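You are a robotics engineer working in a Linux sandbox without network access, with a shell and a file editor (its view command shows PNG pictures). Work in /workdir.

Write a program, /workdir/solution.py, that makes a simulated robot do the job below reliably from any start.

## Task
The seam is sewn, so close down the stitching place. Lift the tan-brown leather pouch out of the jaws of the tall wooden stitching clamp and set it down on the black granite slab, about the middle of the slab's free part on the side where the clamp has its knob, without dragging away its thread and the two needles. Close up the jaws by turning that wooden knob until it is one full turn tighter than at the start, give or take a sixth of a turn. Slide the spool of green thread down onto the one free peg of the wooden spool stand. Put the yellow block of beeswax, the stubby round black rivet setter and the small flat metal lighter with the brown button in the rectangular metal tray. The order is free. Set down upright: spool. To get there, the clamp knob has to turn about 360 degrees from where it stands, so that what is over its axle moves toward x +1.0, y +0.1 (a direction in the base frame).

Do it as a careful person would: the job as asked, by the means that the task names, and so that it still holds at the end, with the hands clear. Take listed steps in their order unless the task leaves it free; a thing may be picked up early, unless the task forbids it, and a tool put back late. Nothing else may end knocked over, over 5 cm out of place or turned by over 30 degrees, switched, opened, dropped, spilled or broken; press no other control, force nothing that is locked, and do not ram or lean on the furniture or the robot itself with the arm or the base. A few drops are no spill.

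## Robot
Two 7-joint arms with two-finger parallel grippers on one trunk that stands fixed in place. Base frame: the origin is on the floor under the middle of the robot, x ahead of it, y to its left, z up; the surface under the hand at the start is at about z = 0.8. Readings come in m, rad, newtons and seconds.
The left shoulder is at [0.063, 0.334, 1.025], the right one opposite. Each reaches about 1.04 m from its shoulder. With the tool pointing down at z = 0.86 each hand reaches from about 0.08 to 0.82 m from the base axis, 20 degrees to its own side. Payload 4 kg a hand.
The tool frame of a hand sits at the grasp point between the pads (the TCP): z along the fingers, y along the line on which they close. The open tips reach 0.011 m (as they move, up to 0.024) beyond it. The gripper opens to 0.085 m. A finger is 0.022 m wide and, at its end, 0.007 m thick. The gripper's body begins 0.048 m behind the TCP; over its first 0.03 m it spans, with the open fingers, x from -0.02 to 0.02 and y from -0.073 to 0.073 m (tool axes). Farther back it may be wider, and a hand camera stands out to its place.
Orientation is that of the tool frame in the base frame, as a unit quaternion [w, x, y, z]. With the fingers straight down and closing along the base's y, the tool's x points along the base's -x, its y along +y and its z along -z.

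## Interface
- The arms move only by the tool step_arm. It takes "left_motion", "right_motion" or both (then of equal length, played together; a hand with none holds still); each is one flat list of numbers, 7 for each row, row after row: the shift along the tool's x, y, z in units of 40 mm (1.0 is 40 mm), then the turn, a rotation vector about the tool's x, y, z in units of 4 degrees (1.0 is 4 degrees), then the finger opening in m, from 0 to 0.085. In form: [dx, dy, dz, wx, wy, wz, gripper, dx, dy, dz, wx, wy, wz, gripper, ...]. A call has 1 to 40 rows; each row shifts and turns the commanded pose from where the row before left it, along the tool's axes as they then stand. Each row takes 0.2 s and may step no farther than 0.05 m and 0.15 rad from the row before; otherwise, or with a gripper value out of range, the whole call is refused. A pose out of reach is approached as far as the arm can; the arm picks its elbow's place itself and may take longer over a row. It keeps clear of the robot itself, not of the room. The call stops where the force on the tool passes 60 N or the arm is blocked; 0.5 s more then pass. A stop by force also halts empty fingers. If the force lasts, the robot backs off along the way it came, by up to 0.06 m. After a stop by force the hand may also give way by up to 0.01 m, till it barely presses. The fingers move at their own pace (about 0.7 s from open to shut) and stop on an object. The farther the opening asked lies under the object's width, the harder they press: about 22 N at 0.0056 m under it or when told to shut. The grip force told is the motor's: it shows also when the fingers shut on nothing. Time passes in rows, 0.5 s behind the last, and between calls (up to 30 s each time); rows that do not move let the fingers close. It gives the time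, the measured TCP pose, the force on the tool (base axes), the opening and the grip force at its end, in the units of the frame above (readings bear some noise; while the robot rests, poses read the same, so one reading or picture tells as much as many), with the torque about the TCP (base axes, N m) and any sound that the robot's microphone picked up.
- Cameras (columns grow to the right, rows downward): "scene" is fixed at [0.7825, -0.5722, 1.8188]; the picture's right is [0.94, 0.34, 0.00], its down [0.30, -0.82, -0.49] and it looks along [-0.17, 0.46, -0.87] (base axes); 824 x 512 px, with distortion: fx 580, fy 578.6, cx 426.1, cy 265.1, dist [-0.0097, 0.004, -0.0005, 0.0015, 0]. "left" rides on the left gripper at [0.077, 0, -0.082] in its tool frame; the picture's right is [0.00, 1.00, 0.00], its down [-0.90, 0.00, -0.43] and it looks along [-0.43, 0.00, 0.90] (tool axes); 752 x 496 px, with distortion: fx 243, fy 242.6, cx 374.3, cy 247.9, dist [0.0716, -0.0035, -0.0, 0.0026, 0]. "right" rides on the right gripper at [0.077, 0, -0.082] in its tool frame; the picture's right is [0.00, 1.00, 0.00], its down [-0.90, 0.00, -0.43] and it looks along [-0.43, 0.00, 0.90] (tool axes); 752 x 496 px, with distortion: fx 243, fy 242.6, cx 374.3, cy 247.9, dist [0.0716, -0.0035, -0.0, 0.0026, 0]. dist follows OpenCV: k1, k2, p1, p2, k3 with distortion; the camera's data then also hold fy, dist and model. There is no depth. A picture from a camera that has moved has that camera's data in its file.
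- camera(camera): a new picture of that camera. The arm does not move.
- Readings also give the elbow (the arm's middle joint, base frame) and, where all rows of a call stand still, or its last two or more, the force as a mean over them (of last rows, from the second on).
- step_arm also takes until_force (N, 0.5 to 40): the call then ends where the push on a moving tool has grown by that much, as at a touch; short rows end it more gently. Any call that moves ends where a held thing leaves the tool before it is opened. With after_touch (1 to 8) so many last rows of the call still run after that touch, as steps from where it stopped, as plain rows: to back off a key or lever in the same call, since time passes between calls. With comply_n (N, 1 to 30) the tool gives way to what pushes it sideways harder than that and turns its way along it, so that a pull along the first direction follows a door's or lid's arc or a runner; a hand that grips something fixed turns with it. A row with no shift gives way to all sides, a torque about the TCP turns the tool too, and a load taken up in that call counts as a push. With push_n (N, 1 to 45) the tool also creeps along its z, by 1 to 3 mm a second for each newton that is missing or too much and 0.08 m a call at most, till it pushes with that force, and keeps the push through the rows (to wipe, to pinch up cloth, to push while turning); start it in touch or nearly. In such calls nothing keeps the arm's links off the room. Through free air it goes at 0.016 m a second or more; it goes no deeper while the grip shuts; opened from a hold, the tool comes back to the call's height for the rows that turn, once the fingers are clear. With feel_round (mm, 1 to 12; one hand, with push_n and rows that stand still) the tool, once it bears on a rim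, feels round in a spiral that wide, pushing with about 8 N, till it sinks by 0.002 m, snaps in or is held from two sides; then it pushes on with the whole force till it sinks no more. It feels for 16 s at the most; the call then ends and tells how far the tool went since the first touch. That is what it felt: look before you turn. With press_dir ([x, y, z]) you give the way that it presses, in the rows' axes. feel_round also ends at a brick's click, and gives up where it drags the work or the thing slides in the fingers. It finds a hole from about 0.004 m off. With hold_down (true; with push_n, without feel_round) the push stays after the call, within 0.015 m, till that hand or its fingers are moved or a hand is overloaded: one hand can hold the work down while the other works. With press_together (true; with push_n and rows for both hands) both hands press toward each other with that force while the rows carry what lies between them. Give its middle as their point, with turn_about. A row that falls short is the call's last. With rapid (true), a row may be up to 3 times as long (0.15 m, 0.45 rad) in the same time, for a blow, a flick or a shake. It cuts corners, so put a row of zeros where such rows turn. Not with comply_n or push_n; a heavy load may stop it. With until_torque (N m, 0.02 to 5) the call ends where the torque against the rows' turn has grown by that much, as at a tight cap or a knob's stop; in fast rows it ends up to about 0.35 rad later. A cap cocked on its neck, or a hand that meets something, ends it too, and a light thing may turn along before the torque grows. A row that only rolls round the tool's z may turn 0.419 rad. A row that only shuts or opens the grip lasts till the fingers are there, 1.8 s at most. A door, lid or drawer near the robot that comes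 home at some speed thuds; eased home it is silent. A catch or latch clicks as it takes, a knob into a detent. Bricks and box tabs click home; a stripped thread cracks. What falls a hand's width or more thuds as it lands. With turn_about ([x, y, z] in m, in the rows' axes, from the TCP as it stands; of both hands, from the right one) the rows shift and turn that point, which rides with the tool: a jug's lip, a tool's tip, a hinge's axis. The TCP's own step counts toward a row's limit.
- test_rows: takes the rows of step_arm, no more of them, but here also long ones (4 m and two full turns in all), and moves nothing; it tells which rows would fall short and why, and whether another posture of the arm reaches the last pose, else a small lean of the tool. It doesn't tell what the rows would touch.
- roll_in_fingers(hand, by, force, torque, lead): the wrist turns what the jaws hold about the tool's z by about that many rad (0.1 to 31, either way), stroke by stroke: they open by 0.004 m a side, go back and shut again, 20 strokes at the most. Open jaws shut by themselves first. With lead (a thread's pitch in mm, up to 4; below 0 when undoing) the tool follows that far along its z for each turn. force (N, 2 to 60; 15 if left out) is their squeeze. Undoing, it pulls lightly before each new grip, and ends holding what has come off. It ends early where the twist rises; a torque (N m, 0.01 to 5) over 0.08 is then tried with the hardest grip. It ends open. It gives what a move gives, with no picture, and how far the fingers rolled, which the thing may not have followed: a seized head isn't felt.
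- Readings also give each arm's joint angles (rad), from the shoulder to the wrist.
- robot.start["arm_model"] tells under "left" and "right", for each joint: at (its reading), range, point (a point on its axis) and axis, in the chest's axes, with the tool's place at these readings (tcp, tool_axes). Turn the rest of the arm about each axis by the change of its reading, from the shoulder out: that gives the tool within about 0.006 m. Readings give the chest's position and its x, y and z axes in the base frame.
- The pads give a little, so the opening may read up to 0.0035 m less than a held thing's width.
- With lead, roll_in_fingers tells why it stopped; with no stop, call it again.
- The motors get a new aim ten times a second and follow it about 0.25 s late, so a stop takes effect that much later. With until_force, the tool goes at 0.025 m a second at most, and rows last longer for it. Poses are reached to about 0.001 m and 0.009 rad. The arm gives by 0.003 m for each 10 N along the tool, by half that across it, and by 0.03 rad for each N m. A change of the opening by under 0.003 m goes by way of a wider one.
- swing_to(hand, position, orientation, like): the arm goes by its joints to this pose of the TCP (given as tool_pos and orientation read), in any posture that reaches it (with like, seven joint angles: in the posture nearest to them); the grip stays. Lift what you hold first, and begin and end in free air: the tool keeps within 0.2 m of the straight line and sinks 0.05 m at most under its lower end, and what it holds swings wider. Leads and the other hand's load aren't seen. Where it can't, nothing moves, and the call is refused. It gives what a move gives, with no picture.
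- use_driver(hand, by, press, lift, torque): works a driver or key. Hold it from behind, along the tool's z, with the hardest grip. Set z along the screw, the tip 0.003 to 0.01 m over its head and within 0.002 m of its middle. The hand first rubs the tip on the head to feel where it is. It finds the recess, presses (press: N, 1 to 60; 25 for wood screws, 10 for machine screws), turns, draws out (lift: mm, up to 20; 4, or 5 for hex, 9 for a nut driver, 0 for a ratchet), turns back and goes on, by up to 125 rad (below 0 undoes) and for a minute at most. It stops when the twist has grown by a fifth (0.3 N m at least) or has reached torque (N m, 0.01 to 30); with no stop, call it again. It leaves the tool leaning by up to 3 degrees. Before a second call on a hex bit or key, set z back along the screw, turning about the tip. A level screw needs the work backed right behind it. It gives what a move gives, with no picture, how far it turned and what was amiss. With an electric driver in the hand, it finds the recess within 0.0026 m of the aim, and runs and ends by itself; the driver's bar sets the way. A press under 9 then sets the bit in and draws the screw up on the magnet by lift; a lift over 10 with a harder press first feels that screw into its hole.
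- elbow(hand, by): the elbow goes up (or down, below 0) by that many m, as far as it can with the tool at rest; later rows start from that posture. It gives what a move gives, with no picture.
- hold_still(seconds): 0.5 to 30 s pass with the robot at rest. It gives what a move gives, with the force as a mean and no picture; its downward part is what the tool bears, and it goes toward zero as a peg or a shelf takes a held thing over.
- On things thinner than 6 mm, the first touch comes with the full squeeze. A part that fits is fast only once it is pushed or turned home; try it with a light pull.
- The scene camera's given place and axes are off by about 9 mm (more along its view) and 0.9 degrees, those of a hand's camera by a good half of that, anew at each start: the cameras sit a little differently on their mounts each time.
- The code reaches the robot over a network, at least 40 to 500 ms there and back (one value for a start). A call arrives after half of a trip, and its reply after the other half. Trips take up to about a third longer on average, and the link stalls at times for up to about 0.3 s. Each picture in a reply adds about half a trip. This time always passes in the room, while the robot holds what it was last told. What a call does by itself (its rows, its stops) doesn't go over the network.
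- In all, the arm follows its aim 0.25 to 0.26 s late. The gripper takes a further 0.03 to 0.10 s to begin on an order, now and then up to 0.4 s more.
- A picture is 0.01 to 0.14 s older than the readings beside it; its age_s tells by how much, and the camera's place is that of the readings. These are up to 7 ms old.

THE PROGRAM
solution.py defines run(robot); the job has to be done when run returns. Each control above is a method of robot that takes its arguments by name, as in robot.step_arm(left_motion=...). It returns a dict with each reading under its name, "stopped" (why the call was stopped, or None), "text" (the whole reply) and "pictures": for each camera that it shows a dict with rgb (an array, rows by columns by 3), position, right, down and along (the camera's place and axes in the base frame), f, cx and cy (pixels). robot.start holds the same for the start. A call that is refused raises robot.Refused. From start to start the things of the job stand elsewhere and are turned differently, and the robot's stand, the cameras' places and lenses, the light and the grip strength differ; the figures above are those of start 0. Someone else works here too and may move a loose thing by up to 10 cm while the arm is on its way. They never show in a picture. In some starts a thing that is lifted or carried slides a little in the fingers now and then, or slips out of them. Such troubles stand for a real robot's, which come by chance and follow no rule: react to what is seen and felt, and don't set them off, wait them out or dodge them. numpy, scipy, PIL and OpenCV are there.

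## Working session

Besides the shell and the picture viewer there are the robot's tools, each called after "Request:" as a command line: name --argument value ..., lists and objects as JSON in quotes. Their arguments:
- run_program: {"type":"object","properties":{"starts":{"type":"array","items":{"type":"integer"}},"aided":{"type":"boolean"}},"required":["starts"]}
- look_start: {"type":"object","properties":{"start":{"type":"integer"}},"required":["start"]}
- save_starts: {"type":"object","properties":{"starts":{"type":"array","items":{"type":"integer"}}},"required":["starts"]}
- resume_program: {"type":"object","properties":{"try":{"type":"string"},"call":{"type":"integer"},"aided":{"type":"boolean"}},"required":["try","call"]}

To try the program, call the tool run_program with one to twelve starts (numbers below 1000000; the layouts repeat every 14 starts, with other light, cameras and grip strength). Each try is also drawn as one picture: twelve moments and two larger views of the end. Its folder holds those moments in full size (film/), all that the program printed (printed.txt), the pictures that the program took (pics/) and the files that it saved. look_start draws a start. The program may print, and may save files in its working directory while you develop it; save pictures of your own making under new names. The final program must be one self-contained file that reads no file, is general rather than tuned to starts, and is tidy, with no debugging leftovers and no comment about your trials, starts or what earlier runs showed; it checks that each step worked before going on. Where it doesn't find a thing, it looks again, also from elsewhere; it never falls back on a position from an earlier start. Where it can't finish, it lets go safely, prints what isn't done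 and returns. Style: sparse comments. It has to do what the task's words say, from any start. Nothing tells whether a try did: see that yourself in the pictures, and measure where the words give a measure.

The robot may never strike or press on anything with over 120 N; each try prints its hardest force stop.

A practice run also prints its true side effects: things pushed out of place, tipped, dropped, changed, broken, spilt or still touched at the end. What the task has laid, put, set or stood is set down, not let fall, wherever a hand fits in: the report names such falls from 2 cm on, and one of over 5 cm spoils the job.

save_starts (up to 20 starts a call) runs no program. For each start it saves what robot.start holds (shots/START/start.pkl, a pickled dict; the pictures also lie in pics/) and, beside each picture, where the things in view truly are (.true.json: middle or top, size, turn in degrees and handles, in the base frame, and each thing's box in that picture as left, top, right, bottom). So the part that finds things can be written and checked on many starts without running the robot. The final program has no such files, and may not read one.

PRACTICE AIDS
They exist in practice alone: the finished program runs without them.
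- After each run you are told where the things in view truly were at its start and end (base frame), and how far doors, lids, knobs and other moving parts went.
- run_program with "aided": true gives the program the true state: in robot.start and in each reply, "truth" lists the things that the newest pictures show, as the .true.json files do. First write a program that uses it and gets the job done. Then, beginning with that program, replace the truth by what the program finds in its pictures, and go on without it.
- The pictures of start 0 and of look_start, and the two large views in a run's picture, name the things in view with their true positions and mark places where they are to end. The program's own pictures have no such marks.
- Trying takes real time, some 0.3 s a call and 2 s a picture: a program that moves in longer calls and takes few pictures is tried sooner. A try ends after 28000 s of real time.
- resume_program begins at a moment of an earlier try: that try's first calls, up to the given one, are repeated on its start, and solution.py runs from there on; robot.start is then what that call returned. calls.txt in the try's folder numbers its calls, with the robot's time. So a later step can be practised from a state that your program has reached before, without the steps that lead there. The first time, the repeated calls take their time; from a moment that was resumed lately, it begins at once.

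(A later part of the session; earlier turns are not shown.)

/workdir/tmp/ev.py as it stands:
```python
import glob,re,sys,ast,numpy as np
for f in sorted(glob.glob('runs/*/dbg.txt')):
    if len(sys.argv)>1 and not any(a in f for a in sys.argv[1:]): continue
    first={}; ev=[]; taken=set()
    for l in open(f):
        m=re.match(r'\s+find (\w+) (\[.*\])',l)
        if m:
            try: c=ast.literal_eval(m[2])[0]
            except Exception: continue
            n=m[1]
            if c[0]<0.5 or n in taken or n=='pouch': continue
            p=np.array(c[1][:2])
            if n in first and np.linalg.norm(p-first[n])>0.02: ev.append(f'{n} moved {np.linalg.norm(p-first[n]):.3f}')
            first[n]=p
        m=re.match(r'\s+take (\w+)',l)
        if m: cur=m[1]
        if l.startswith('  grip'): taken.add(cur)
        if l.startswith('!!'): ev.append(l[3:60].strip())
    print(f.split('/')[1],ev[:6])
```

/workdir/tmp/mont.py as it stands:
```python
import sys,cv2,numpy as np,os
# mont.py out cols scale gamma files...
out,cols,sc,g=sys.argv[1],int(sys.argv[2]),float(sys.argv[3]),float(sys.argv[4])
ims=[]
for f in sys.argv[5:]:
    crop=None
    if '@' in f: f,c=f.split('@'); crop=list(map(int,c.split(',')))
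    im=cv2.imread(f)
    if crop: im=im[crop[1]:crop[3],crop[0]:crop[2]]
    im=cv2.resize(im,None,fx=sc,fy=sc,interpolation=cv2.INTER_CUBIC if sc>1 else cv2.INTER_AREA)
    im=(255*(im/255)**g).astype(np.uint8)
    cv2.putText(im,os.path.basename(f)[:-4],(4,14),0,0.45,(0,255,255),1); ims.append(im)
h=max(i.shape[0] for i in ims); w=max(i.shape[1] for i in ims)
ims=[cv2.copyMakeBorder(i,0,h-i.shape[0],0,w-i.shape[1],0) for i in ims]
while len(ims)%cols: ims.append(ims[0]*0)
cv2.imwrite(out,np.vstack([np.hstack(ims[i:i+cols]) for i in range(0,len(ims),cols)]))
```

Request:
run_program --starts '[420000,420001,420002,420003,420004,420005,420006,420007,420009,420010,420012,420013]'

```text
start 420000: the program ran to its end; ended at 544 s after 248 calls; force stops 0; side effects: none; picture: runs/027_start420000/film.png
truly, at the start (base frame, m): unstitched key pouch middle [0.905, -0.003, 1.06], turned -87.0 degrees; granite slab east end top [0.96, -0.125, 0.83], turned -90.0 degrees; clamp knob middle [0.76, -0.047, 0.88], turned to 0.0 degrees (shut -660.0, open 1800.0); thread spool middle [0.544, 0.35, 0.823], turned 22.0 degrees; sixth spool peg top [0.45, -0.05, 0.814], turned -90.0 degrees; beeswax block middle [0.649, 0.224, 0.809], turned -83.0 degrees; scrap tray top [0.549, -0.376, 0.804], turned -88.0 degrees; rivet setter middle [0.855, -0.213, 0.81], turned -85.0 degrees; scrap tray middle [0.549, -0.376, 0.815], turned -88.0 degrees; mini lighter middle [0.637, -0.244, 0.806], turned 100.0 degrees; thread spool middle [0.45, 0.07, 0.837], turned -30.0 degrees; thread spool middle [0.45, 0.13, 0.837], turned -50.0 degrees; thread spool middle [0.45, 0.01, 0.837], turned -10.0 degrees; thread spool middle [0.45, 0.19, 0.837], turned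 -70.0 degrees; spool stand middle [0.45, 0.1, 0.831], turned -90.0 degrees; thread spool middle [0.45, 0.25, 0.837], turned -90.0 degrees
truly, at the end (base frame, m): unstitched key pouch middle [0.955, -0.124, 0.837], turned -13.0 degrees; granite slab east end top [0.96, -0.125, 0.83], turned -90.0 degrees; clamp knob middle [0.76, -0.044, 0.88], turned to -360.4 degrees (shut -660.0, open 1800.0); thread spool middle [0.45, -0.052, 0.837], turned 62.0 degrees; sixth spool peg top [0.45, -0.05, 0.814], turned -90.0 degrees; beeswax block middle [0.57, -0.394, 0.813], turned -90.0 degrees; scrap tray top [0.547, -0.375, 0.804], turned -88.0 degrees; rivet setter middle [0.532, -0.364, 0.814], turned 92.0 degrees; scrap tray middle [0.547, -0.375, 0.815], turned -88.0 degrees; mini lighter middle [0.561, -0.341, 0.81], turned 91.0 degrees; thread spool middle [0.45, 0.25, 0.837], turned -90.0 degrees; lighter button middle [0.544, -0.348, 0.81], slid to -0.0 (shut 0.0, open 0.003)
truly, parts that move: clamp knob turns from -660 (shut) to 1800 (open) degrees: 0 at the start, -360.4 to 0.1 on the way, -360.4 at the end; lighter button slides from 0 (shut) to 3 (open) mm: -0 at the start, -0 to -0 on the way, -0 at the end; moving jaw slides from -6 (shut) to 15 (open) mm: 0 at the start, -3 to 0 on the way, -3 at the end

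start 420001: the program ran to its end; ended at 598 s after 245 calls; force stops 0; side effects: none; picture: runs/027_start420001/film.png
truly, at the start (base frame, m): unstitched key pouch middle [0.855, 0.147, 1.06], turned -87.0 degrees; granite slab east end top [0.91, 0.025, 0.83], turned -90.0 degrees; clamp knob middle [0.71, 0.103, 0.88], turned to 0.0 degrees (shut -660.0, open 1800.0); thread spool middle [0.523, 0.276, 0.823], turned 69.0 degrees; sixth spool peg top [0.4, 0.1, 0.814], turned -90.0 degrees; beeswax block middle [0.646, 0.358, 0.809], turned 131.0 degrees; scrap tray top [0.42, -0.277, 0.804], turned 166.0 degrees; rivet setter middle [0.805, -0.063, 0.81], turned -85.0 degrees; scrap tray middle [0.42, -0.277, 0.815], turned 166.0 degrees; mini lighter middle [0.356, -0.097, 0.806], turned 60.0 degrees; thread spool middle [0.4, 0.16, 0.837], turned -10.0 degrees; thread spool middle [0.4, 0.22, 0.837], turned -30.0 degrees; thread spool middle [0.4, 0.28, 0.837], turned -50.0 degrees; lighter button middle [0.338, -0.094, 0.806], slid to -0.0 (shut 0.0, open 0.003); spool stand middle [0.4, 0.25, 0.831], turned -90.0 degrees; thread spool middle [0.4, 0.34, 0.837], turned -70.0 degrees
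truly, at the end (base frame, m): unstitched key pouch middle [0.929, 0.027, 0.838], turned -10.0 degrees; granite slab east end top [0.91, 0.025, 0.83], turned -90.0 degrees; clamp knob middle [0.71, 0.106, 0.88], turned to -357.9 degrees (shut -660.0, open 1800.0); thread spool middle [0.401, 0.1, 0.837], turned 109.0 degrees; sixth spool peg top [0.4, 0.1, 0.814], turned -90.0 degrees; beeswax block middle [0.45, -0.274, 0.813], turned 76.0 degrees; scrap tray top [0.419, -0.279, 0.804], turned 165.0 degrees; rivet setter middle [0.403, -0.293, 0.814], turned 165.0 degrees; scrap tray middle [0.419, -0.279, 0.815], turned 165.0 degrees; mini lighter middle [0.39, -0.251, 0.81], turned -15.0 degrees; thread spool middle [0.4, 0.4, 0.837], turned -90.0 degrees; thread spool middle [0.4, 0.34, 0.837], turned -70.0 degrees; thread spool middle [0.4, 0.28, 0.837], turned -50.0 degrees; thread spool middle [0.4, 0.22, 0.837], turned -30.0 degrees; glue brush middle [0.58, 0.55, 0.805], turned -86.0 degrees; spool stand middle [0.4, 0.25, 0.831], turned -90.0 degrees
truly, parts that move: clamp knob turns from -660 (shut) to 1800 (open) degrees: 0 at the start, -360.2 to 0.1 on the way, -357.9 at the end; lighter button slides from 0 (shut) to 3 (open) mm: -0 at the start, -0 to -0 on the way, -0 at the end; moving jaw slides from -6 (shut) to 15 (open) mm: 0 at the start, -3 to 0 on the way, -3 at the end; orange pouch flap turns from 0 (shut) to 165 (open) degrees: -0 at the start, -0 to -0 on the way, -0 at the end

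start 420002: the program ran to its end; ended at 508 s after 222 calls; force stops 0; side effects: none; picture: runs/027_start420002/film.png
truly, at the start (base frame, m): unstitched key pouch middle [0.755, 0.047, 1.06], turned -87.0 degrees; granite slab east end top [0.81, -0.075, 0.83], turned -90.0 degrees; clamp knob middle [0.61, 0.003, 0.88], turned to 0.0 degrees (shut -660.0, open 1800.0); thread spool middle [0.384, 0.11, 0.823], turned -72.0 degrees; sixth spool peg top [0.3, 0.0, 0.814], turned -90.0 degrees; beeswax block middle [0.445, 0.229, 0.809], turned 173.0 degrees; scrap tray top [0.249, -0.294, 0.804], turned 63.0 degrees; rivet setter middle [0.705, -0.163, 0.81], turned -85.0 degrees; scrap tray middle [0.249, -0.294, 0.815], turned 63.0 degrees; mini lighter middle [0.323, -0.064, 0.806], turned 97.0 degrees; thread spool middle [0.3, 0.12, 0.837], turned -30.0 degrees; thread spool middle [0.3, 0.18, 0.837], turned -50.0 degrees; thread spool middle [0.3, 0.06, 0.837], turned -10.0 degrees; thread spool middle [0.3, 0.24, 0.837], turned -70.0 degrees; spool stand middle [0.3, 0.15, 0.831], turned -90.0 degrees; thread spool middle [0.3, 0.3, 0.837], turned -90.0 degrees
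truly, at the end (base frame, m): unstitched key pouch middle [0.807, -0.073, 0.837], turned -15.0 degrees; granite slab east end top [0.81, -0.075, 0.83], turned -90.0 degrees; clamp knob middle [0.61, 0.006, 0.88], turned to -359.3 degrees (shut -660.0, open 1800.0); thread spool middle [0.302, 0.0, 0.837], turned -2.0 degrees; sixth spool peg top [0.3, 0.0, 0.814], turned -90.0 degrees; beeswax block middle [0.248, -0.324, 0.813], turned 153.0 degrees; scrap tray top [0.249, -0.294, 0.804], turned 63.0 degrees; rivet setter middle [0.256, -0.278, 0.814], turned 63.0 degrees; scrap tray middle [0.249, -0.294, 0.815], turned 63.0 degrees; mini lighter middle [0.27, -0.257, 0.81], turned 63.0 degrees; sanding block middle [0.505, -0.47, 0.815], turned -85.0 degrees; glue brush middle [0.48, 0.45, 0.805], turned -86.0 degrees; thread spool middle [0.3, 0.3, 0.837], turned -90.0 degrees; wool dauber middle [0.537, -0.343, 0.807], turned 112.0 degrees; thread spool middle [0.3, 0.24, 0.837], turned -70.0 degrees; bone folder middle [0.51, 0.61, 0.803], turned -82.0 degrees
truly, parts that move: clamp knob turns from -660 (shut) to 1800 (open) degrees: 0 at the start, -359.3 to 0 on the way, -359.3 at the end; lighter button slides from 0 (shut) to 3 (open) mm: -0 at the start, -0 to 0.2 on the way, -0 at the end; moving jaw slides from -6 (shut) to 15 (open) mm: 0 at the start, -3 to 0 on the way, -3 at the end

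start 420003: the program ran to its end; ended at 456 s after 221 calls; force stops 0; side effects: none; picture: runs/027_start420003/film.png
truly, at the start (base frame, m): unstitched key pouch middle [0.805, -0.003, 1.06], turned -87.0 degrees; granite slab east end top [0.86, -0.125, 0.83], turned -90.0 degrees; clamp knob middle [0.66, -0.047, 0.88], turned to 0.0 degrees (shut -660.0, open 1800.0); thread spool middle [0.437, 0.114, 0.823], turned -169.0 degrees; sixth spool peg top [0.35, -0.05, 0.814], turned -90.0 degrees; beeswax block middle [0.419, 0.22, 0.809], turned -94.0 degrees; scrap tray top [0.291, -0.201, 0.804], turned -48.0 degrees; rivet setter middle [0.755, -0.213, 0.81], turned -85.0 degrees; scrap tray middle [0.291, -0.201, 0.815], turned -48.0 degrees; mini lighter middle [0.478, -0.027, 0.806], turned 169.0 degrees; thread spool middle [0.35, 0.13, 0.837], turned -50.0 degrees; thread spool middle [0.35, 0.07, 0.837], turned -30.0 degrees; thread spool middle [0.35, 0.19, 0.837], turned -70.0 degrees; thread spool middle [0.35, 0.01, 0.837], turned -10.0 degrees; spool stand middle [0.35, 0.1, 0.831], turned -90.0 degrees; thread spool middle [0.35, 0.25, 0.837], turned -90.0 degrees
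truly, at the end (base frame, m): unstitched key pouch middle [0.855, -0.128, 0.837], turned -13.0 degrees; granite slab east end top [0.86, -0.125, 0.83], turned -90.0 degrees; clamp knob middle [0.66, -0.044, 0.88], turned to -358.3 degrees (shut -660.0, open 1800.0); thread spool middle [0.351, -0.05, 0.837], turned -99.0 degrees; sixth spool peg top [0.35, -0.05, 0.814], turned -90.0 degrees; beeswax block middle [0.322, -0.21, 0.813], turned -138.0 degrees; scrap tray top [0.291, -0.201, 0.804], turned -48.0 degrees; rivet setter middle [0.283, -0.192, 0.814], turned 132.0 degrees; scrap tray middle [0.291, -0.201, 0.815], turned -48.0 degrees; mini lighter middle [0.262, -0.166, 0.81], turned 132.0 degrees; sanding block middle [0.555, -0.52, 0.815], turned -85.0 degrees; thread spool middle [0.35, 0.25, 0.837], turned -90.0 degrees; wool dauber middle [0.587, -0.393, 0.807], turned 112.0 degrees; glue brush middle [0.53, 0.4, 0.805], turned -86.0 degrees; bone folder middle [0.56, 0.56, 0.803], turned -82.0 degrees; wool dauber middle [0.602, -0.344, 0.807], turned 120.0 degrees
truly, parts that move: clamp knob turns from -660 (shut) to 1800 (open) degrees: 0 at the start, -358.3 to 0 on the way, -358.3 at the end; lighter button slides from 0 (shut) to 3 (open) mm: -0 at the start, -0 to 0.4 on the way, -0 at the end; moving jaw slides from -6 (shut) to 15 (open) mm: 0 at the start, -3 to 0 on the way, -3 at the end

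start 420004: the program ran to its end; ended at 547 s after 248 calls; force stops 0; side effects: none; picture: runs/027_start420004/film.png
truly, at the start (base frame, m): unstitched key pouch middle [0.756, 0.347, 1.06], turned -87.0 degrees; granite slab east end top [0.81, 0.225, 0.83], turned -90.0 degrees; clamp knob middle [0.61, 0.303, 0.88], turned to 0.0 degrees (shut -660.0, open 1800.0); thread spool middle [0.32, 0.691, 0.823], turned -21.0 degrees; sixth spool peg top [0.3, 0.3, 0.814], turned -90.0 degrees; beeswax block middle [0.422, 0.645, 0.809], turned -143.0 degrees; scrap tray top [0.237, -0.06, 0.804], turned 5.0 degrees; rivet setter middle [0.705, 0.137, 0.81], turned -85.0 degrees; scrap tray middle [0.237, -0.06, 0.815], turned 5.0 degrees; mini lighter middle [0.383, 0.291, 0.806], turned 104.0 degrees; wool dauber middle [0.552, 0.006, 0.807], turned 120.0 degrees; wool dauber middle [0.537, -0.043, 0.807], turned 112.0 degrees; thread spool middle [0.3, 0.42, 0.837], turned -30.0 degrees; thread spool middle [0.3, 0.48, 0.837], turned -50.0 degrees; thread spool middle [0.3, 0.36, 0.837], turned -10.0 degrees; thread spool middle [0.3, 0.54, 0.837], turned -70.0 degrees
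truly, at the end (base frame, m): unstitched key pouch middle [0.804, 0.224, 0.837], turned -11.0 degrees; granite slab east end top [0.81, 0.225, 0.83], turned -90.0 degrees; clamp knob middle [0.61, 0.306, 0.88], turned to -358.8 degrees (shut -660.0, open 1800.0); thread spool middle [0.301, 0.299, 0.837], turned -41.0 degrees; sixth spool peg top [0.3, 0.3, 0.814], turned -90.0 degrees; beeswax block middle [0.262, -0.044, 0.813], turned 95.0 degrees; scrap tray top [0.237, -0.06, 0.804], turned 5.0 degrees; rivet setter middle [0.228, -0.063, 0.814], turned 5.0 degrees; scrap tray middle [0.237, -0.06, 0.815], turned 5.0 degrees; mini lighter middle [0.2, -0.045, 0.81], turned 5.0 degrees; thread spool middle [0.3, 0.48, 0.837], turned -50.0 degrees; thread spool middle [0.3, 0.42, 0.837], turned -30.0 degrees; thread spool middle [0.3, 0.54, 0.837], turned -70.0 degrees; thread spool middle [0.3, 0.36, 0.837], turned -10.0 degrees; thread spool middle [0.3, 0.6, 0.837], turned -90.0 degrees; spool stand middle [0.3, 0.45, 0.831], turned -90.0 degrees
truly, parts that move: clamp knob turns from -660 (shut) to 1800 (open) degrees: 0 at the start, -358.8 to 0 on the way, -358.8 at the end; lighter button slides from 0 (shut) to 3 (open) mm: -0 at the start, -0 to -0 on the way, -0 at the end; moving jaw slides from -6 (shut) to 15 (open) mm: 0 at the start, -3 to 0 on the way, -3 at the end

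start 420005: the program ran to its end; ended at 491 s after 226 calls; force stops 0; side effects: none; picture: runs/027_start420005/film.png
truly, at the start (base frame, m): unstitched key pouch middle [0.755, 0.247, 1.06], turned -87.0 degrees; granite slab east end top [0.81, 0.125, 0.83], turned -90.0 degrees; clamp knob middle [0.61, 0.203, 0.88], turned to 0.0 degrees (shut -660.0, open 1800.0); thread spool middle [0.392, 0.312, 0.823], turned -106.0 degrees; sixth spool peg top [0.3, 0.2, 0.814], turned -90.0 degrees; beeswax block middle [0.428, 0.479, 0.809], turned -19.0 degrees; scrap tray top [0.357, -0.223, 0.804], turned -120.0 degrees; rivet setter middle [0.705, 0.037, 0.81], turned -85.0 degrees; scrap tray middle [0.357, -0.223, 0.815], turned -120.0 degrees; mini lighter middle [0.335, -0.105, 0.806], turned -34.0 degrees; thread spool middle [0.3, 0.26, 0.837], turned -10.0 degrees; thread spool middle [0.3, 0.32, 0.837], turned -30.0 degrees; thread spool middle [0.3, 0.38, 0.837], turned -50.0 degrees; moving jaw middle [0.659, 0.223, 0.935], slid to 0.0 (shut -0.006, open 0.015); spool stand middle [0.3, 0.35, 0.831], turned -90.0 degrees; thread spool middle [0.3, 0.44, 0.837], turned -70.0 degrees
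truly, at the end (base frame, m): unstitched key pouch middle [0.803, 0.125, 0.837], turned -10.0 degrees; granite slab east end top [0.81, 0.125, 0.83], turned -90.0 degrees; clamp knob middle [0.61, 0.206, 0.88], turned to -358.1 degrees (shut -660.0, open 1800.0); thread spool middle [0.3, 0.2, 0.837], turned -67.0 degrees; sixth spool peg top [0.3, 0.2, 0.814], turned -90.0 degrees; beeswax block middle [0.356, -0.251, 0.813], turned -30.0 degrees; scrap tray top [0.358, -0.22, 0.804], turned -120.0 degrees; rivet setter middle [0.36, -0.194, 0.814], turned 150.0 degrees; scrap tray middle [0.358, -0.22, 0.815], turned -120.0 degrees; mini lighter middle [0.392, -0.199, 0.81], turned -120.0 degrees; thread spool middle [0.3, 0.5, 0.837], turned -90.0 degrees; thread spool middle [0.3, 0.44, 0.837], turned -70.0 degrees; thread spool middle [0.3, 0.38, 0.837], turned -50.0 degrees; thread spool middle [0.3, 0.32, 0.837], turned -30.0 degrees; spool stand middle [0.3, 0.35, 0.831], turned -90.0 degrees; thread spool middle [0.3, 0.26, 0.837], turned -10.0 degrees
truly, parts that move: clamp knob turns from -660 (shut) to 1800 (open) degrees: 0 at the start, -358.2 to 0 on the way, -358.1 at the end; moving jaw slides from -6 (shut) to 15 (open) mm: 0 at the start, -3 to 0 on the way, -3 at the end; lighter button slides from 0 (shut) to 3 (open) mm: -0 at the start, -0 to -0 on the way, -0 at the end

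start 420006: the program ran to its end; ended at 546 s after 257 calls; force stops 0; side effects: none; picture: runs/027_start420006/film.png
truly, at the start (base frame, m): unstitched key pouch middle [0.805, 0.297, 1.06], turned -87.0 degrees; granite slab east end top [0.86, 0.175, 0.83], turned -90.0 degrees; clamp knob middle [0.66, 0.253, 0.88], turned to 0.0 degrees (shut -660.0, open 1800.0); thread spool middle [0.453, 0.671, 0.823], turned -31.0 degrees; sixth spool peg top [0.35, 0.25, 0.814], turned -90.0 degrees; beeswax block middle [0.589, 0.552, 0.809], turned 12.0 degrees; scrap tray top [0.334, -0.061, 0.804], turned -57.0 degrees; rivet setter middle [0.755, 0.087, 0.81], turned -85.0 degrees; scrap tray middle [0.334, -0.061, 0.815], turned -57.0 degrees; mini lighter middle [0.464, -0.142, 0.806], turned -76.0 degrees; wool dauber middle [0.602, -0.044, 0.807], turned 120.0 degrees; wool dauber middle [0.587, -0.093, 0.807], turned 112.0 degrees; lighter button middle [0.479, -0.131, 0.806], slid to -0.0 (shut 0.0, open 0.003); thread spool middle [0.35, 0.31, 0.837], turned -10.0 degrees; thread spool middle [0.35, 0.37, 0.837], turned -30.0 degrees; moving jaw middle [0.709, 0.272, 0.935], slid to 0.0 (shut -0.006, open 0.015)
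truly, at the end (base frame, m): unstitched key pouch middle [0.857, 0.172, 0.837], turned -11.0 degrees; granite slab east end top [0.86, 0.175, 0.83], turned -90.0 degrees; clamp knob middle [0.66, 0.256, 0.88], turned to -358.5 degrees (shut -660.0, open 1800.0); thread spool middle [0.351, 0.25, 0.837], turned -31.0 degrees; sixth spool peg top [0.35, 0.25, 0.814], turned -90.0 degrees; beeswax block middle [0.36, -0.078, 0.813], turned 32.0 degrees; scrap tray top [0.334, -0.061, 0.804], turned -57.0 degrees; rivet setter middle [0.329, -0.056, 0.814], turned -57.0 degrees; scrap tray middle [0.334, -0.061, 0.815], turned -57.0 degrees; mini lighter middle [0.329, -0.024, 0.81], turned -58.0 degrees; thread spool middle [0.35, 0.49, 0.837], turned -70.0 degrees; thread spool middle [0.35, 0.43, 0.837], turned -50.0 degrees; thread spool middle [0.35, 0.55, 0.837], turned -90.0 degrees; thread spool middle [0.35, 0.37, 0.837], turned -30.0 degrees; spool stand middle [0.35, 0.4, 0.831], turned -90.0 degrees; thread spool middle [0.35, 0.31, 0.837], turned -10.0 degrees
truly, parts that move: clamp knob turns from -660 (shut) to 1800 (open) degrees: 0 at the start, -358.5 to 0.1 on the way, -358.5 at the end; lighter button slides from 0 (shut) to 3 (open) mm: -0 at the start, -0 to -0 on the way, -0 at the end; moving jaw slides from -6 (shut) to 15 (open) mm: 0 at the start, -3 to 0 on the way, -3 at the end; orange pouch flap turns from 0 (shut) to 165 (open) degrees: -0 at the start, -0 to -0 on the way, -0 at the end

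start 420007: the program ran to its end; ended at 550 s after 243 calls; force stops 0; side effects: none; picture: runs/027_start420007/film.png
truly, at the start (base frame, m): unstitched key pouch middle [0.805, 0.297, 1.06], turned -87.0 degrees; granite slab east end top [0.86, 0.175, 0.83], turned -90.0 degrees; clamp knob middle [0.66, 0.253, 0.88], turned to 0.0 degrees (shut -660.0, open 1800.0); thread spool middle [0.447, 0.269, 0.823], turned 176.0 degrees; sixth spool peg top [0.35, 0.25, 0.814], turned -90.0 degrees; beeswax block middle [0.589, 0.604, 0.809], turned 67.0 degrees; scrap tray top [0.309, -0.111, 0.804], turned 117.0 degrees; rivet setter middle [0.755, 0.087, 0.81], turned -85.0 degrees; scrap tray middle [0.309, -0.111, 0.815], turned 117.0 degrees; mini lighter middle [0.456, 0.168, 0.806], turned -44.0 degrees; thread spool middle [0.35, 0.31, 0.837], turned -10.0 degrees; thread spool middle [0.35, 0.37, 0.837], turned -30.0 degrees; thread spool middle [0.35, 0.43, 0.837], turned -50.0 degrees; wool dauber middle [0.587, -0.093, 0.807], turned 112.0 degrees; wool dauber middle [0.602, -0.044, 0.807], turned 120.0 degrees; spool stand middle [0.35, 0.4, 0.831], turned -90.0 degrees
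truly, at the end (base frame, m): unstitched key pouch middle [0.855, 0.177, 0.837], turned -10.0 degrees; granite slab east end top [0.86, 0.175, 0.83], turned -90.0 degrees; clamp knob middle [0.66, 0.256, 0.88], turned to -357.7 degrees (shut -660.0, open 1800.0); thread spool middle [0.351, 0.249, 0.837], turned -124.0 degrees; sixth spool peg top [0.35, 0.25, 0.814], turned -90.0 degrees; beeswax block middle [0.332, -0.131, 0.813], turned 28.0 degrees; scrap tray top [0.309, -0.111, 0.804], turned 117.0 degrees; rivet setter middle [0.307, -0.105, 0.814], turned -63.0 degrees; scrap tray middle [0.309, -0.111, 0.815], turned 117.0 degrees; mini lighter middle [0.306, -0.073, 0.81], turned -63.0 degrees; thread spool middle [0.35, 0.49, 0.837], turned -70.0 degrees; thread spool middle [0.35, 0.43, 0.837], turned -50.0 degrees; thread spool middle [0.35, 0.55, 0.837], turned -90.0 degrees; thread spool middle [0.35, 0.37, 0.837], turned -30.0 degrees; spool stand middle [0.35, 0.4, 0.831], turned -90.0 degrees; thread spool middle [0.35, 0.31, 0.837], turned -10.0 degrees
truly, parts that move: clamp knob turns from -660 (shut) to 1800 (open) degrees: 0 at the start, -357.7 to 0.1 on the way, -357.7 at the end; moving jaw slides from -6 (shut) to 15 (open) mm: 0 at the start, -3 to 0 on the way, -3 at the end; lighter button slides from 0 (shut) to 3 (open) mm: -0 at the start, -0 to -0 on the way, -0 at the end; orange pouch flap turns from 0 (shut) to 165 (open) degrees: -0 at the start, -0 to -0 on the way, -0 at the end

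start 420009: the program ran to its end; ended at 607 s after 289 calls; force stops 0; side effects: none; picture: runs/027_start420009/film.png
truly, at the start (base frame, m): unstitched key pouch middle [0.805, 0.197, 1.06], turned -87.0 degrees; granite slab east end top [0.86, 0.075, 0.83], turned -90.0 degrees; clamp knob middle [0.66, 0.153, 0.88], turned to 0.0 degrees (shut -660.0, open 1800.0); thread spool middle [0.381, 0.584, 0.823], turned -46.0 degrees; sixth spool peg top [0.35, 0.15, 0.814], turned -90.0 degrees; beeswax block middle [0.446, 0.208, 0.809], turned 136.0 degrees; scrap tray top [0.477, 0.0, 0.804], turned 141.0 degrees; rivet setter middle [0.755, -0.013, 0.81], turned -85.0 degrees; scrap tray middle [0.477, 0.0, 0.815], turned 141.0 degrees; mini lighter middle [0.276, -0.07, 0.806], turned -174.0 degrees; thread spool middle [0.35, 0.21, 0.837], turned -10.0 degrees; thread spool middle [0.35, 0.27, 0.837], turned -30.0 degrees; thread spool middle [0.35, 0.33, 0.837], turned -50.0 degrees; thread spool middle [0.35, 0.39, 0.837], turned -70.0 degrees; spool stand middle [0.35, 0.3, 0.831], turned -90.0 degrees; lighter button middle [0.284, -0.086, 0.806], slid to -0.0 (shut 0.0, open 0.003)
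truly, at the end (base frame, m): unstitched key pouch middle [0.86, 0.081, 0.837], turned 15.0 degrees; granite slab east end top [0.86, 0.075, 0.83], turned -90.0 degrees; clamp knob middle [0.66, 0.156, 0.88], turned to -357.9 degrees (shut -660.0, open 1800.0); thread spool middle [0.349, 0.149, 0.837], turned -34.0 degrees; sixth spool peg top [0.35, 0.15, 0.814], turned -90.0 degrees; beeswax block middle [0.508, -0.008, 0.813], turned -129.0 degrees; scrap tray top [0.477, 0.0, 0.804], turned 141.0 degrees; rivet setter middle [0.461, -0.008, 0.814], turned 141.0 degrees; scrap tray middle [0.477, 0.0, 0.815], turned 141.0 degrees; mini lighter middle [0.46, 0.034, 0.81], turned -39.0 degrees; thread spool middle [0.35, 0.45, 0.837], turned -90.0 degrees; thread spool middle [0.35, 0.39, 0.837], turned -70.0 degrees; thread spool middle [0.35, 0.33, 0.837], turned -50.0 degrees; thread spool middle [0.35, 0.27, 0.837], turned -30.0 degrees; spool stand middle [0.35, 0.3, 0.831], turned -90.0 degrees; glue brush middle [0.53, 0.6, 0.805], turned -86.0 degrees
truly, parts that move: clamp knob turns from -660 (shut) to 1800 (open) degrees: 0 at the start, -357.9 to 0 on the way, -357.9 at the end; lighter button slides from 0 (shut) to 3 (open) mm: -0 at the start, -0 to -0 on the way, -0 at the end; moving jaw slides from -6 (shut) to 15 (open) mm: 0 at the start, -3 to 0 on the way, -3 at the end
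While trying to put the spool on its peg: the left arm stopped: stopped in row 13 (left hand): the held thing left the tool; the commanded pose is now the measured one

start 420010: the program ran to its end; ended at 503 s after 241 calls; force stops 0; side effects: none; picture: runs/027_start420010/film.png
truly, at the start (base frame, m): unstitched key pouch middle [0.805, 0.247, 1.06], turned -87.0 degrees; granite slab east end top [0.86, 0.125, 0.83], turned -90.0 degrees; clamp knob middle [0.66, 0.203, 0.88], turned to 0.0 degrees (shut -660.0, open 1800.0); thread spool middle [0.464, 0.64, 0.823], turned 61.0 degrees; sixth spool peg top [0.35, 0.2, 0.814], turned -90.0 degrees; beeswax block middle [0.55, 0.402, 0.809], turned 174.0 degrees; scrap tray top [0.393, -0.143, 0.804], turned 75.0 degrees; rivet setter middle [0.755, 0.037, 0.81], turned -85.0 degrees; scrap tray middle [0.393, -0.143, 0.815], turned 75.0 degrees; mini lighter middle [0.367, 0.051, 0.806], turned -155.0 degrees; moving jaw middle [0.709, 0.222, 0.935], slid to 0.0 (shut -0.006, open 0.015); thread spool middle [0.35, 0.26, 0.837], turned -10.0 degrees; thread spool middle [0.35, 0.32, 0.837], turned -30.0 degrees; thread spool middle [0.35, 0.38, 0.837], turned -50.0 degrees; wool dauber middle [0.587, -0.143, 0.807], turned 112.0 degrees; wool dauber middle [0.602, -0.094, 0.807], turned 120.0 degrees
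truly, at the end (base frame, m): unstitched key pouch middle [0.855, 0.125, 0.837], turned -13.0 degrees; granite slab east end top [0.86, 0.125, 0.83], turned -90.0 degrees; clamp knob middle [0.66, 0.206, 0.88], turned to -359.0 degrees (shut -660.0, open 1800.0); thread spool middle [0.35, 0.2, 0.837], turned 69.0 degrees; sixth spool peg top [0.35, 0.2, 0.814], turned -90.0 degrees; beeswax block middle [0.397, -0.173, 0.813], turned 166.0 degrees; scrap tray top [0.394, -0.141, 0.804], turned 76.0 degrees; rivet setter middle [0.381, -0.125, 0.814], turned 76.0 degrees; scrap tray middle [0.394, -0.141, 0.815], turned 76.0 degrees; mini lighter middle [0.418, -0.111, 0.81], turned -104.0 degrees; thread spool middle [0.35, 0.5, 0.837], turned -90.0 degrees; thread spool middle [0.35, 0.44, 0.837], turned -70.0 degrees; thread spool middle [0.35, 0.38, 0.837], turned -50.0 degrees; thread spool middle [0.35, 0.32, 0.837], turned -30.0 degrees; spool stand middle [0.35, 0.35, 0.831], turned -90.0 degrees; thread spool middle [0.35, 0.26, 0.837], turned -10.0 degrees
truly, parts that move: clamp knob turns from -660 (shut) to 1800 (open) degrees: 0 at the start, -359 to 0.1 on the way, -359 at the end; moving jaw slides from -6 (shut) to 15 (open) mm: 0 at the start, -3 to 0 on the way, -3 at the end; lighter button slides from 0 (shut) to 3 (open) mm: -0 at the start, -0 to -0 on the way, -0 at the end

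start 420012: the program ran to its end; ended at 537 s after 240 calls; force stops 0; side effects: none; picture: runs/027_start420012/film.png
truly, at the start (base frame, m): unstitched key pouch middle [0.755, 0.047, 1.06], turned -87.0 degrees; granite slab east end top [0.81, -0.075, 0.83], turned -90.0 degrees; clamp knob middle [0.61, 0.003, 0.88], turned to 0.0 degrees (shut -660.0, open 1800.0); thread spool middle [0.423, 0.084, 0.823], turned -83.0 degrees; sixth spool peg top [0.3, 0.0, 0.814], turned -90.0 degrees; beeswax block middle [0.384, 0.141, 0.809], turned -166.0 degrees; scrap tray top [0.293, -0.295, 0.804], turned -83.0 degrees; rivet setter middle [0.705, -0.163, 0.81], turned -85.0 degrees; scrap tray middle [0.293, -0.295, 0.815], turned -83.0 degrees; mini lighter middle [0.52, -0.103, 0.806], turned 150.0 degrees; thread spool middle [0.3, 0.12, 0.837], turned -30.0 degrees; thread spool middle [0.3, 0.18, 0.837], turned -50.0 degrees; thread spool middle [0.3, 0.06, 0.837], turned -10.0 degrees; thread spool middle [0.3, 0.24, 0.837], turned -70.0 degrees; spool stand middle [0.3, 0.15, 0.831], turned -90.0 degrees; thread spool middle [0.3, 0.3, 0.837], turned -90.0 degrees
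truly, at the end (base frame, m): unstitched key pouch middle [0.807, -0.074, 0.837], turned -12.0 degrees; granite slab east end top [0.81, -0.075, 0.83], turned -90.0 degrees; clamp knob middle [0.61, 0.006, 0.88], turned to -360.7 degrees (shut -660.0, open 1800.0); thread spool middle [0.301, 0.001, 0.837], turned -12.0 degrees; sixth spool peg top [0.3, 0.0, 0.814], turned -90.0 degrees; beeswax block middle [0.308, -0.321, 0.813], turned -173.0 degrees; scrap tray top [0.293, -0.293, 0.804], turned -83.0 degrees; rivet setter middle [0.293, -0.289, 0.814], turned -84.0 degrees; scrap tray middle [0.293, -0.293, 0.815], turned -83.0 degrees; mini lighter middle [0.304, -0.257, 0.81], turned -83.0 degrees; sanding block middle [0.505, -0.47, 0.815], turned -85.0 degrees; thread spool middle [0.3, 0.3, 0.837], turned -90.0 degrees; glue brush middle [0.48, 0.45, 0.805], turned -86.0 degrees; wool dauber middle [0.537, -0.343, 0.807], turned 112.0 degrees; edge slicker middle [0.538, -0.62, 0.812], turned -8.0 degrees; thread spool middle [0.3, 0.24, 0.837], turned -70.0 degrees
truly, parts that move: clamp knob turns from -660 (shut) to 1800 (open) degrees: 0 at the start, -360.9 to 0 on the way, -360.7 at the end; moving jaw slides from -6 (shut) to 15 (open) mm: 0 at the start, -3 to 0 on the way, -3 at the end; lighter button slides from 0 (shut) to 3 (open) mm: -0 at the start, -0 to -0 on the way, -0 at the end

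start 420013: the program ran to its end; ended at 537 s after 239 calls; force stops 0; side effects: none; picture: runs/027_start420013/film.png
truly, at the start (base frame, m): unstitched key pouch middle [0.805, 0.197, 1.06], turned -87.0 degrees; granite slab east end top [0.86, 0.075, 0.83], turned -90.0 degrees; clamp knob middle [0.66, 0.153, 0.88], turned to 0.0 degrees (shut -660.0, open 1800.0); thread spool middle [0.386, 0.563, 0.823], turned 177.0 degrees; sixth spool peg top [0.35, 0.15, 0.814], turned -90.0 degrees; beeswax block middle [0.536, 0.329, 0.809], turned -144.0 degrees; scrap tray top [0.36, -0.145, 0.804], turned 118.0 degrees; rivet setter middle [0.755, -0.013, 0.81], turned -85.0 degrees; scrap tray middle [0.36, -0.145, 0.815], turned 118.0 degrees; mini lighter middle [0.486, -0.059, 0.806], turned 12.0 degrees; thread spool middle [0.35, 0.21, 0.837], turned -10.0 degrees; thread spool middle [0.35, 0.27, 0.837], turned -30.0 degrees; thread spool middle [0.35, 0.33, 0.837], turned -50.0 degrees; thread spool middle [0.35, 0.39, 0.837], turned -70.0 degrees; spool stand middle [0.35, 0.3, 0.831], turned -90.0 degrees; moving jaw middle [0.709, 0.172, 0.935], slid to 0.0 (shut -0.006, open 0.015)
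truly, at the end (base frame, m): unstitched key pouch middle [0.859, 0.082, 0.837], turned -16.0 degrees; granite slab east end top [0.86, 0.075, 0.83], turned -90.0 degrees; clamp knob middle [0.66, 0.156, 0.88], turned to -359.8 degrees (shut -660.0, open 1800.0); thread spool middle [0.35, 0.15, 0.837], turned -173.0 degrees; sixth spool peg top [0.35, 0.15, 0.814], turned -90.0 degrees; beeswax block middle [0.384, -0.165, 0.813], turned -153.0 degrees; scrap tray top [0.36, -0.145, 0.804], turned 118.0 degrees; rivet setter middle [0.342, -0.143, 0.814], turned 117.0 degrees; scrap tray middle [0.36, -0.145, 0.815], turned 118.0 degrees; mini lighter middle [0.357, -0.106, 0.81], turned 118.0 degrees; thread spool middle [0.35, 0.45, 0.837], turned -90.0 degrees; thread spool middle [0.35, 0.39, 0.837], turned -70.0 degrees; thread spool middle [0.35, 0.33, 0.837], turned -50.0 degrees; thread spool middle [0.35, 0.27, 0.837], turned -30.0 degrees; spool stand middle [0.35, 0.3, 0.831], turned -90.0 degrees; glue brush middle [0.53, 0.6, 0.805], turned -86.0 degrees
truly, parts that move: clamp knob turns from -660 (shut) to 1800 (open) degrees: 0 at the start, -360.1 to 0.1 on the way, -359.8 at the end; moving jaw slides from -6 (shut) to 15 (open) mm: 0 at the start, -3 to 0 on the way, -3 at the end; lighter button slides from 0 (shut) to 3 (open) mm: -0 at the start, -0 to -0 on the way, -0 at the end
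```

```bash
cd /workdir; python tmp/ev.py 027; for r in 420002 420003; do sed -n '/## put the lighter/,/## put the setter/p' runs/027_start$r/dbg.txt | cut -c1-140; done; sed -n '/## lay the pouch/,/## turn/p' runs/027_start420001/dbg.txt | cut -c1-140; grep -h -A3 "take lighter" runs/02[567]*/dbg.txt | grep "take\|grip" | paste - - | cut -c1-170
```

```text
027_start420000 []
027_start420001 []
027_start420002 []
027_start420003 []
027_start420004 []
027_start420005 []
027_start420006 []
027_start420007 []
027_start420009 ["Trouble('the left arm stopped: stopped in row 13 (left ha"]
027_start420010 []
027_start420012 ['spool moved 0.051']
027_start420013 []
## put the lighter in the tray
    [pic 31 left]
  find lighter [(0.75, [0.3229, -0.0641, 0.8117], 187, 0), (0.38, [0.3509, -0.0601, 0.8117], 8, 0)]
  take lighter left [ 0.3225 -0.0611  0.8255] [ 0. -0.  0.] -26 0.058
    [pic 32 left]
  again 0.69 [-0.0001 -0.0029  0.    ] 0
  grip False [-0.0008  0.0009  0.0016] 0.041 [ 0.9 -0.2 -1.1]
    [pic 33 left]
  tray 0.73 [0.0009 0.0007 0.    ]
  spot [-0.042  0.002 -0.004] 0.0045 0 tray [ 0.2488 -0.293   0.8157] -117.0
  down True [0.0005 0.0001 0.0002] 0.041 [0.1 1.7 0.6]
    [pic 34 left]
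  tray 0.72 [0.0003 0.0001 0.    ]
  in tray lighter 0.77 [-0.041  0.002]
## put the setter in the tray
## put the lighter in the tray
    [pic 31 left]
  find lighter [(0.7, [0.4772, -0.0272, 0.8112], -101, 0), (0.42, [0.4826, 0.0005, 0.8112], 77, 0)]
  take lighter left [ 0.4742 -0.0266  0.825 ] [ 0. -0.  0.] 31 0.058
    [pic 32 left]
  again 0.7 [ 0.0039 -0.0008  0.    ] 0
  grip False [ 0.0002  0.0006 -0.0003] 0.0411 [ 0.8 -0.1 -0.2]
    [pic 33 left]
  tray 0.73 [-0.0071 -0.0047  0.    ]
  spot [-0.044  0.002 -0.004] 0.004 0 tray [ 0.2897 -0.1999  0.8152] -47.8
  down True [-0.0004 -0.0002 -0.0001] 0.0411 [-0.1  0.7  0.9]
    [pic 34 left]
  tray 0.71 [0.0004 0.0001 0.    ]
  in tray lighter 0.74 [-0.043  0.001]
## put the setter in the tray
## lay the pouch on the slab
  pouch plan left 45 42 -15
    [pic 10 left]
  face [-0.48  1.11  1.28]
    [pic 11 left]
  seam 0.92 [ 0.0054 -0.0007  0.    ]
  pouch plan left 45 42 -15
  pouch grip 0.0037 [-0.6  0.4 -0.3]
  pouch down [0.0008 0.0005 0.0052] 0.0037
    [pic 12 right]
  find pouch [(1.02, [0.9292, 0.0268, 0.8391], -37, 0), (0.31, [0.9698, -0.0065, 0.8391], -41, 0)]
## turn the knob
  take lighter right [ 0.4594 -0.1436  0.8272] [ 0. -0.  0.] -12 0.0305	  grip False [-0.0013  0.0004 -0.0013] 0.0148 [-0.1 -0.2 -0.1]
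  take lighter left [0.3651 0.0548 0.8272] [ 0. -0.  0.] -23 0.0305	  grip False [ 0.0003  0.0006 -0.0016] 0.0153 [ 0.6  0.  -0.2]
  take lighter left [0.3869 0.2923 0.8256] [ 0. -0.  0.] 22 0.0305	  grip False [ 0.0003  0.0002 -0.0007] 0.0148 [-0.5  0.5  1.1]
  take lighter left [ 0.6226 -0.0427  0.8274] [ 0. -0.  0.] -20 0.0305	  grip False [-0.0003 -0.0014 -0.0004] 0.0149 [ 0.1  0.1 -0.1]
  take lighter left [ 0.3588 -0.0991  0.8262] [ 0. -0.  0.] 26 0.0305	  grip False [ 0.0004 -0.0024  0.0029] 0.0149 [-0.1  0.1  0.1]
  take lighter left [ 0.3221 -0.0611  0.825 ] [ 0. -0.  0.] -26 0.058	  grip False [-0.0001  0.0001 -0.0014] 0.041 [ 0.3 -0.2 -0.9]
  take lighter left [ 0.2751 -0.0655  0.8266] [ 0. -0.  0.] -23 0.0305	  grip False [-0.0004  0.     -0.0011] 0.0145 [-0.3 -0.8  1.9]
  take lighter left [ 0.5214 -0.0994  0.826 ] [0. 0. 0.] -76 0.0305	  grip False [0.0008 0.0008 0.0002] 0.0151 [-1.4 -0.1 -0.1]
  take lighter left [ 0.3593 -0.0992  0.8261] [ 0. -0.  0.] 25 0.0305	  grip False [ 0.0001 -0.0007 -0.0009] 0.0149 [ 0.  -0.2  0.6]
  take lighter left [ 0.3229 -0.0603  0.8246] [ 0. -0.  0.] -26 0.058	  grip False [ 0.0006 -0.0001  0.0011] 0.041 [-0.1  0.  -0.1]
  take lighter right [0.4535 0.1647 0.8258] [ 0. -0.  0.] -7 0.0305	  grip False [ 0.0006 -0.001  -0.0002] 0.0153 [-0.4  0.2  0.8]
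  take lighter left [0.3867 0.292  0.826 ] [ 0. -0.  0.] 22 0.0305	  grip False [ 0.0003 -0.      0.0007] 0.015 [-0.9  0.2 -0.3]
  take lighter left [ 0.2752 -0.0653  0.8273] [ 0. -0.  0.] -23 0.0305	  grip False [ 0.0005 -0.001  -0.    ] 0.0149 [ 0.4 -0.7 -0.1]
  take lighter left [ 0.3595 -0.0991  0.8266] [ 0. -0.  0.] 25 0.0305	  grip False [ 0.0002 -0.0002 -0.001 ] 0.015 [-0.2  0.2  0.1]
  take lighter left [ 0.4868 -0.0626  0.8266] [ 0. -0.  0.] -35 0.0305	  grip False [-0.0003  0.0001 -0.0004] 0.0153 [ 0.6 -0.9  0.2]
  take lighter right [ 0.6401 -0.2437  0.8263] [ 0. -0.  0.] 1 0.0305	  grip False [-0.0001  0.0007 -0.0005] 0.0146 [-1.   0.5  0.1]
  take lighter left [ 0.3602 -0.0986  0.8264] [ 0. -0.  0.] 25 0.0305	  grip False [ 0.0008  0.0004 -0.0002] 0.0151 [-0.2  0.3  0.5]
  take lighter left [ 0.3225 -0.0611  0.8255] [ 0. -0.  0.] -26 0.058	  grip False [-0.0008  0.0009  0.0016] 0.041 [ 0.9 -0.2 -1.1]
  take lighter left [ 0.4742 -0.0266  0.825 ] [ 0. -0.  0.] 31 0.058	  grip False [ 0.0002  0.0006 -0.0003] 0.0411 [ 0.8 -0.1 -0.2]
  take lighter left [0.3876 0.2915 0.8263] [ 0. -0.  0.] 22 0.0305	  grip False [0.001  0.0009 0.0005] 0.0151 [-0.5 -0.3  0. ]
  take lighter right [ 0.333  -0.1083  0.8269] [ 0. -0.  0.] 15 0.0305	  grip False [-0.0005 -0.0016 -0.0007] 0.015 [-0.8 -0.4  1. ]
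  take lighter right [ 0.4609 -0.1435  0.8266] [ 0. -0.  0.] -12 0.0305	  grip False [ 0.0013  0.0005 -0.0015] 0.0149 [-0.1  0.3 -0.9]
  take lighter right [0.4537 0.165  0.8264] [ 0. -0.  0.] -7 0.0305	  grip False [ 0.0019 -0.0006 -0.0012] 0.0147 [ 0.1  0.4 -0.1]
  take lighter left [ 0.2751 -0.0663  0.8265] [ 0. -0.  0.] -23 0.0305	  grip False [-0.0016 -0.     -0.0002] 0.015 [1.3 0.4 1. ]
  take lighter left [0.3651 0.0549 0.8264] [ 0. -0.  0.] -23 0.0305	  grip False [ 0.0002  0.0001 -0.0019] 0.0148 [-0.4  0.6 -0.4]
  take lighter left [ 0.5222 -0.0995  0.8265] [0. 0. 0.] -77 0.0305	  grip False [ 0.0004 -0.0004  0.001 ] 0.0149 [ 0.6 -1.2  1.2]
  take lighter left [ 0.4862 -0.0624  0.8263] [ 0. -0.  0.] -36 0.0305	  grip False [-0.0005  0.0008 -0.0003] 0.0152 [-0.2  0.   0.8]
```

```bash
cd /workdir; fs=($(ls runs/027_start420003/pics/*.png | grep -v -e /000_ -e scene)); gs=($(ls runs/027_start420002/pics/*.png | grep -v -e /000_ -e scene)); python tmp/mont.py tmp/a.png 3 1.9 0.75 ${fs[31]}@250,90,510,290 ${fs[32]}@250,150,510,350 ${fs[33]}@250,190,510,390 ${gs[31]}@250,90,510,290 ${gs[32]}@250,150,510,350 ${gs[33]}@250,190,510,390
```

```text
(no output)
```

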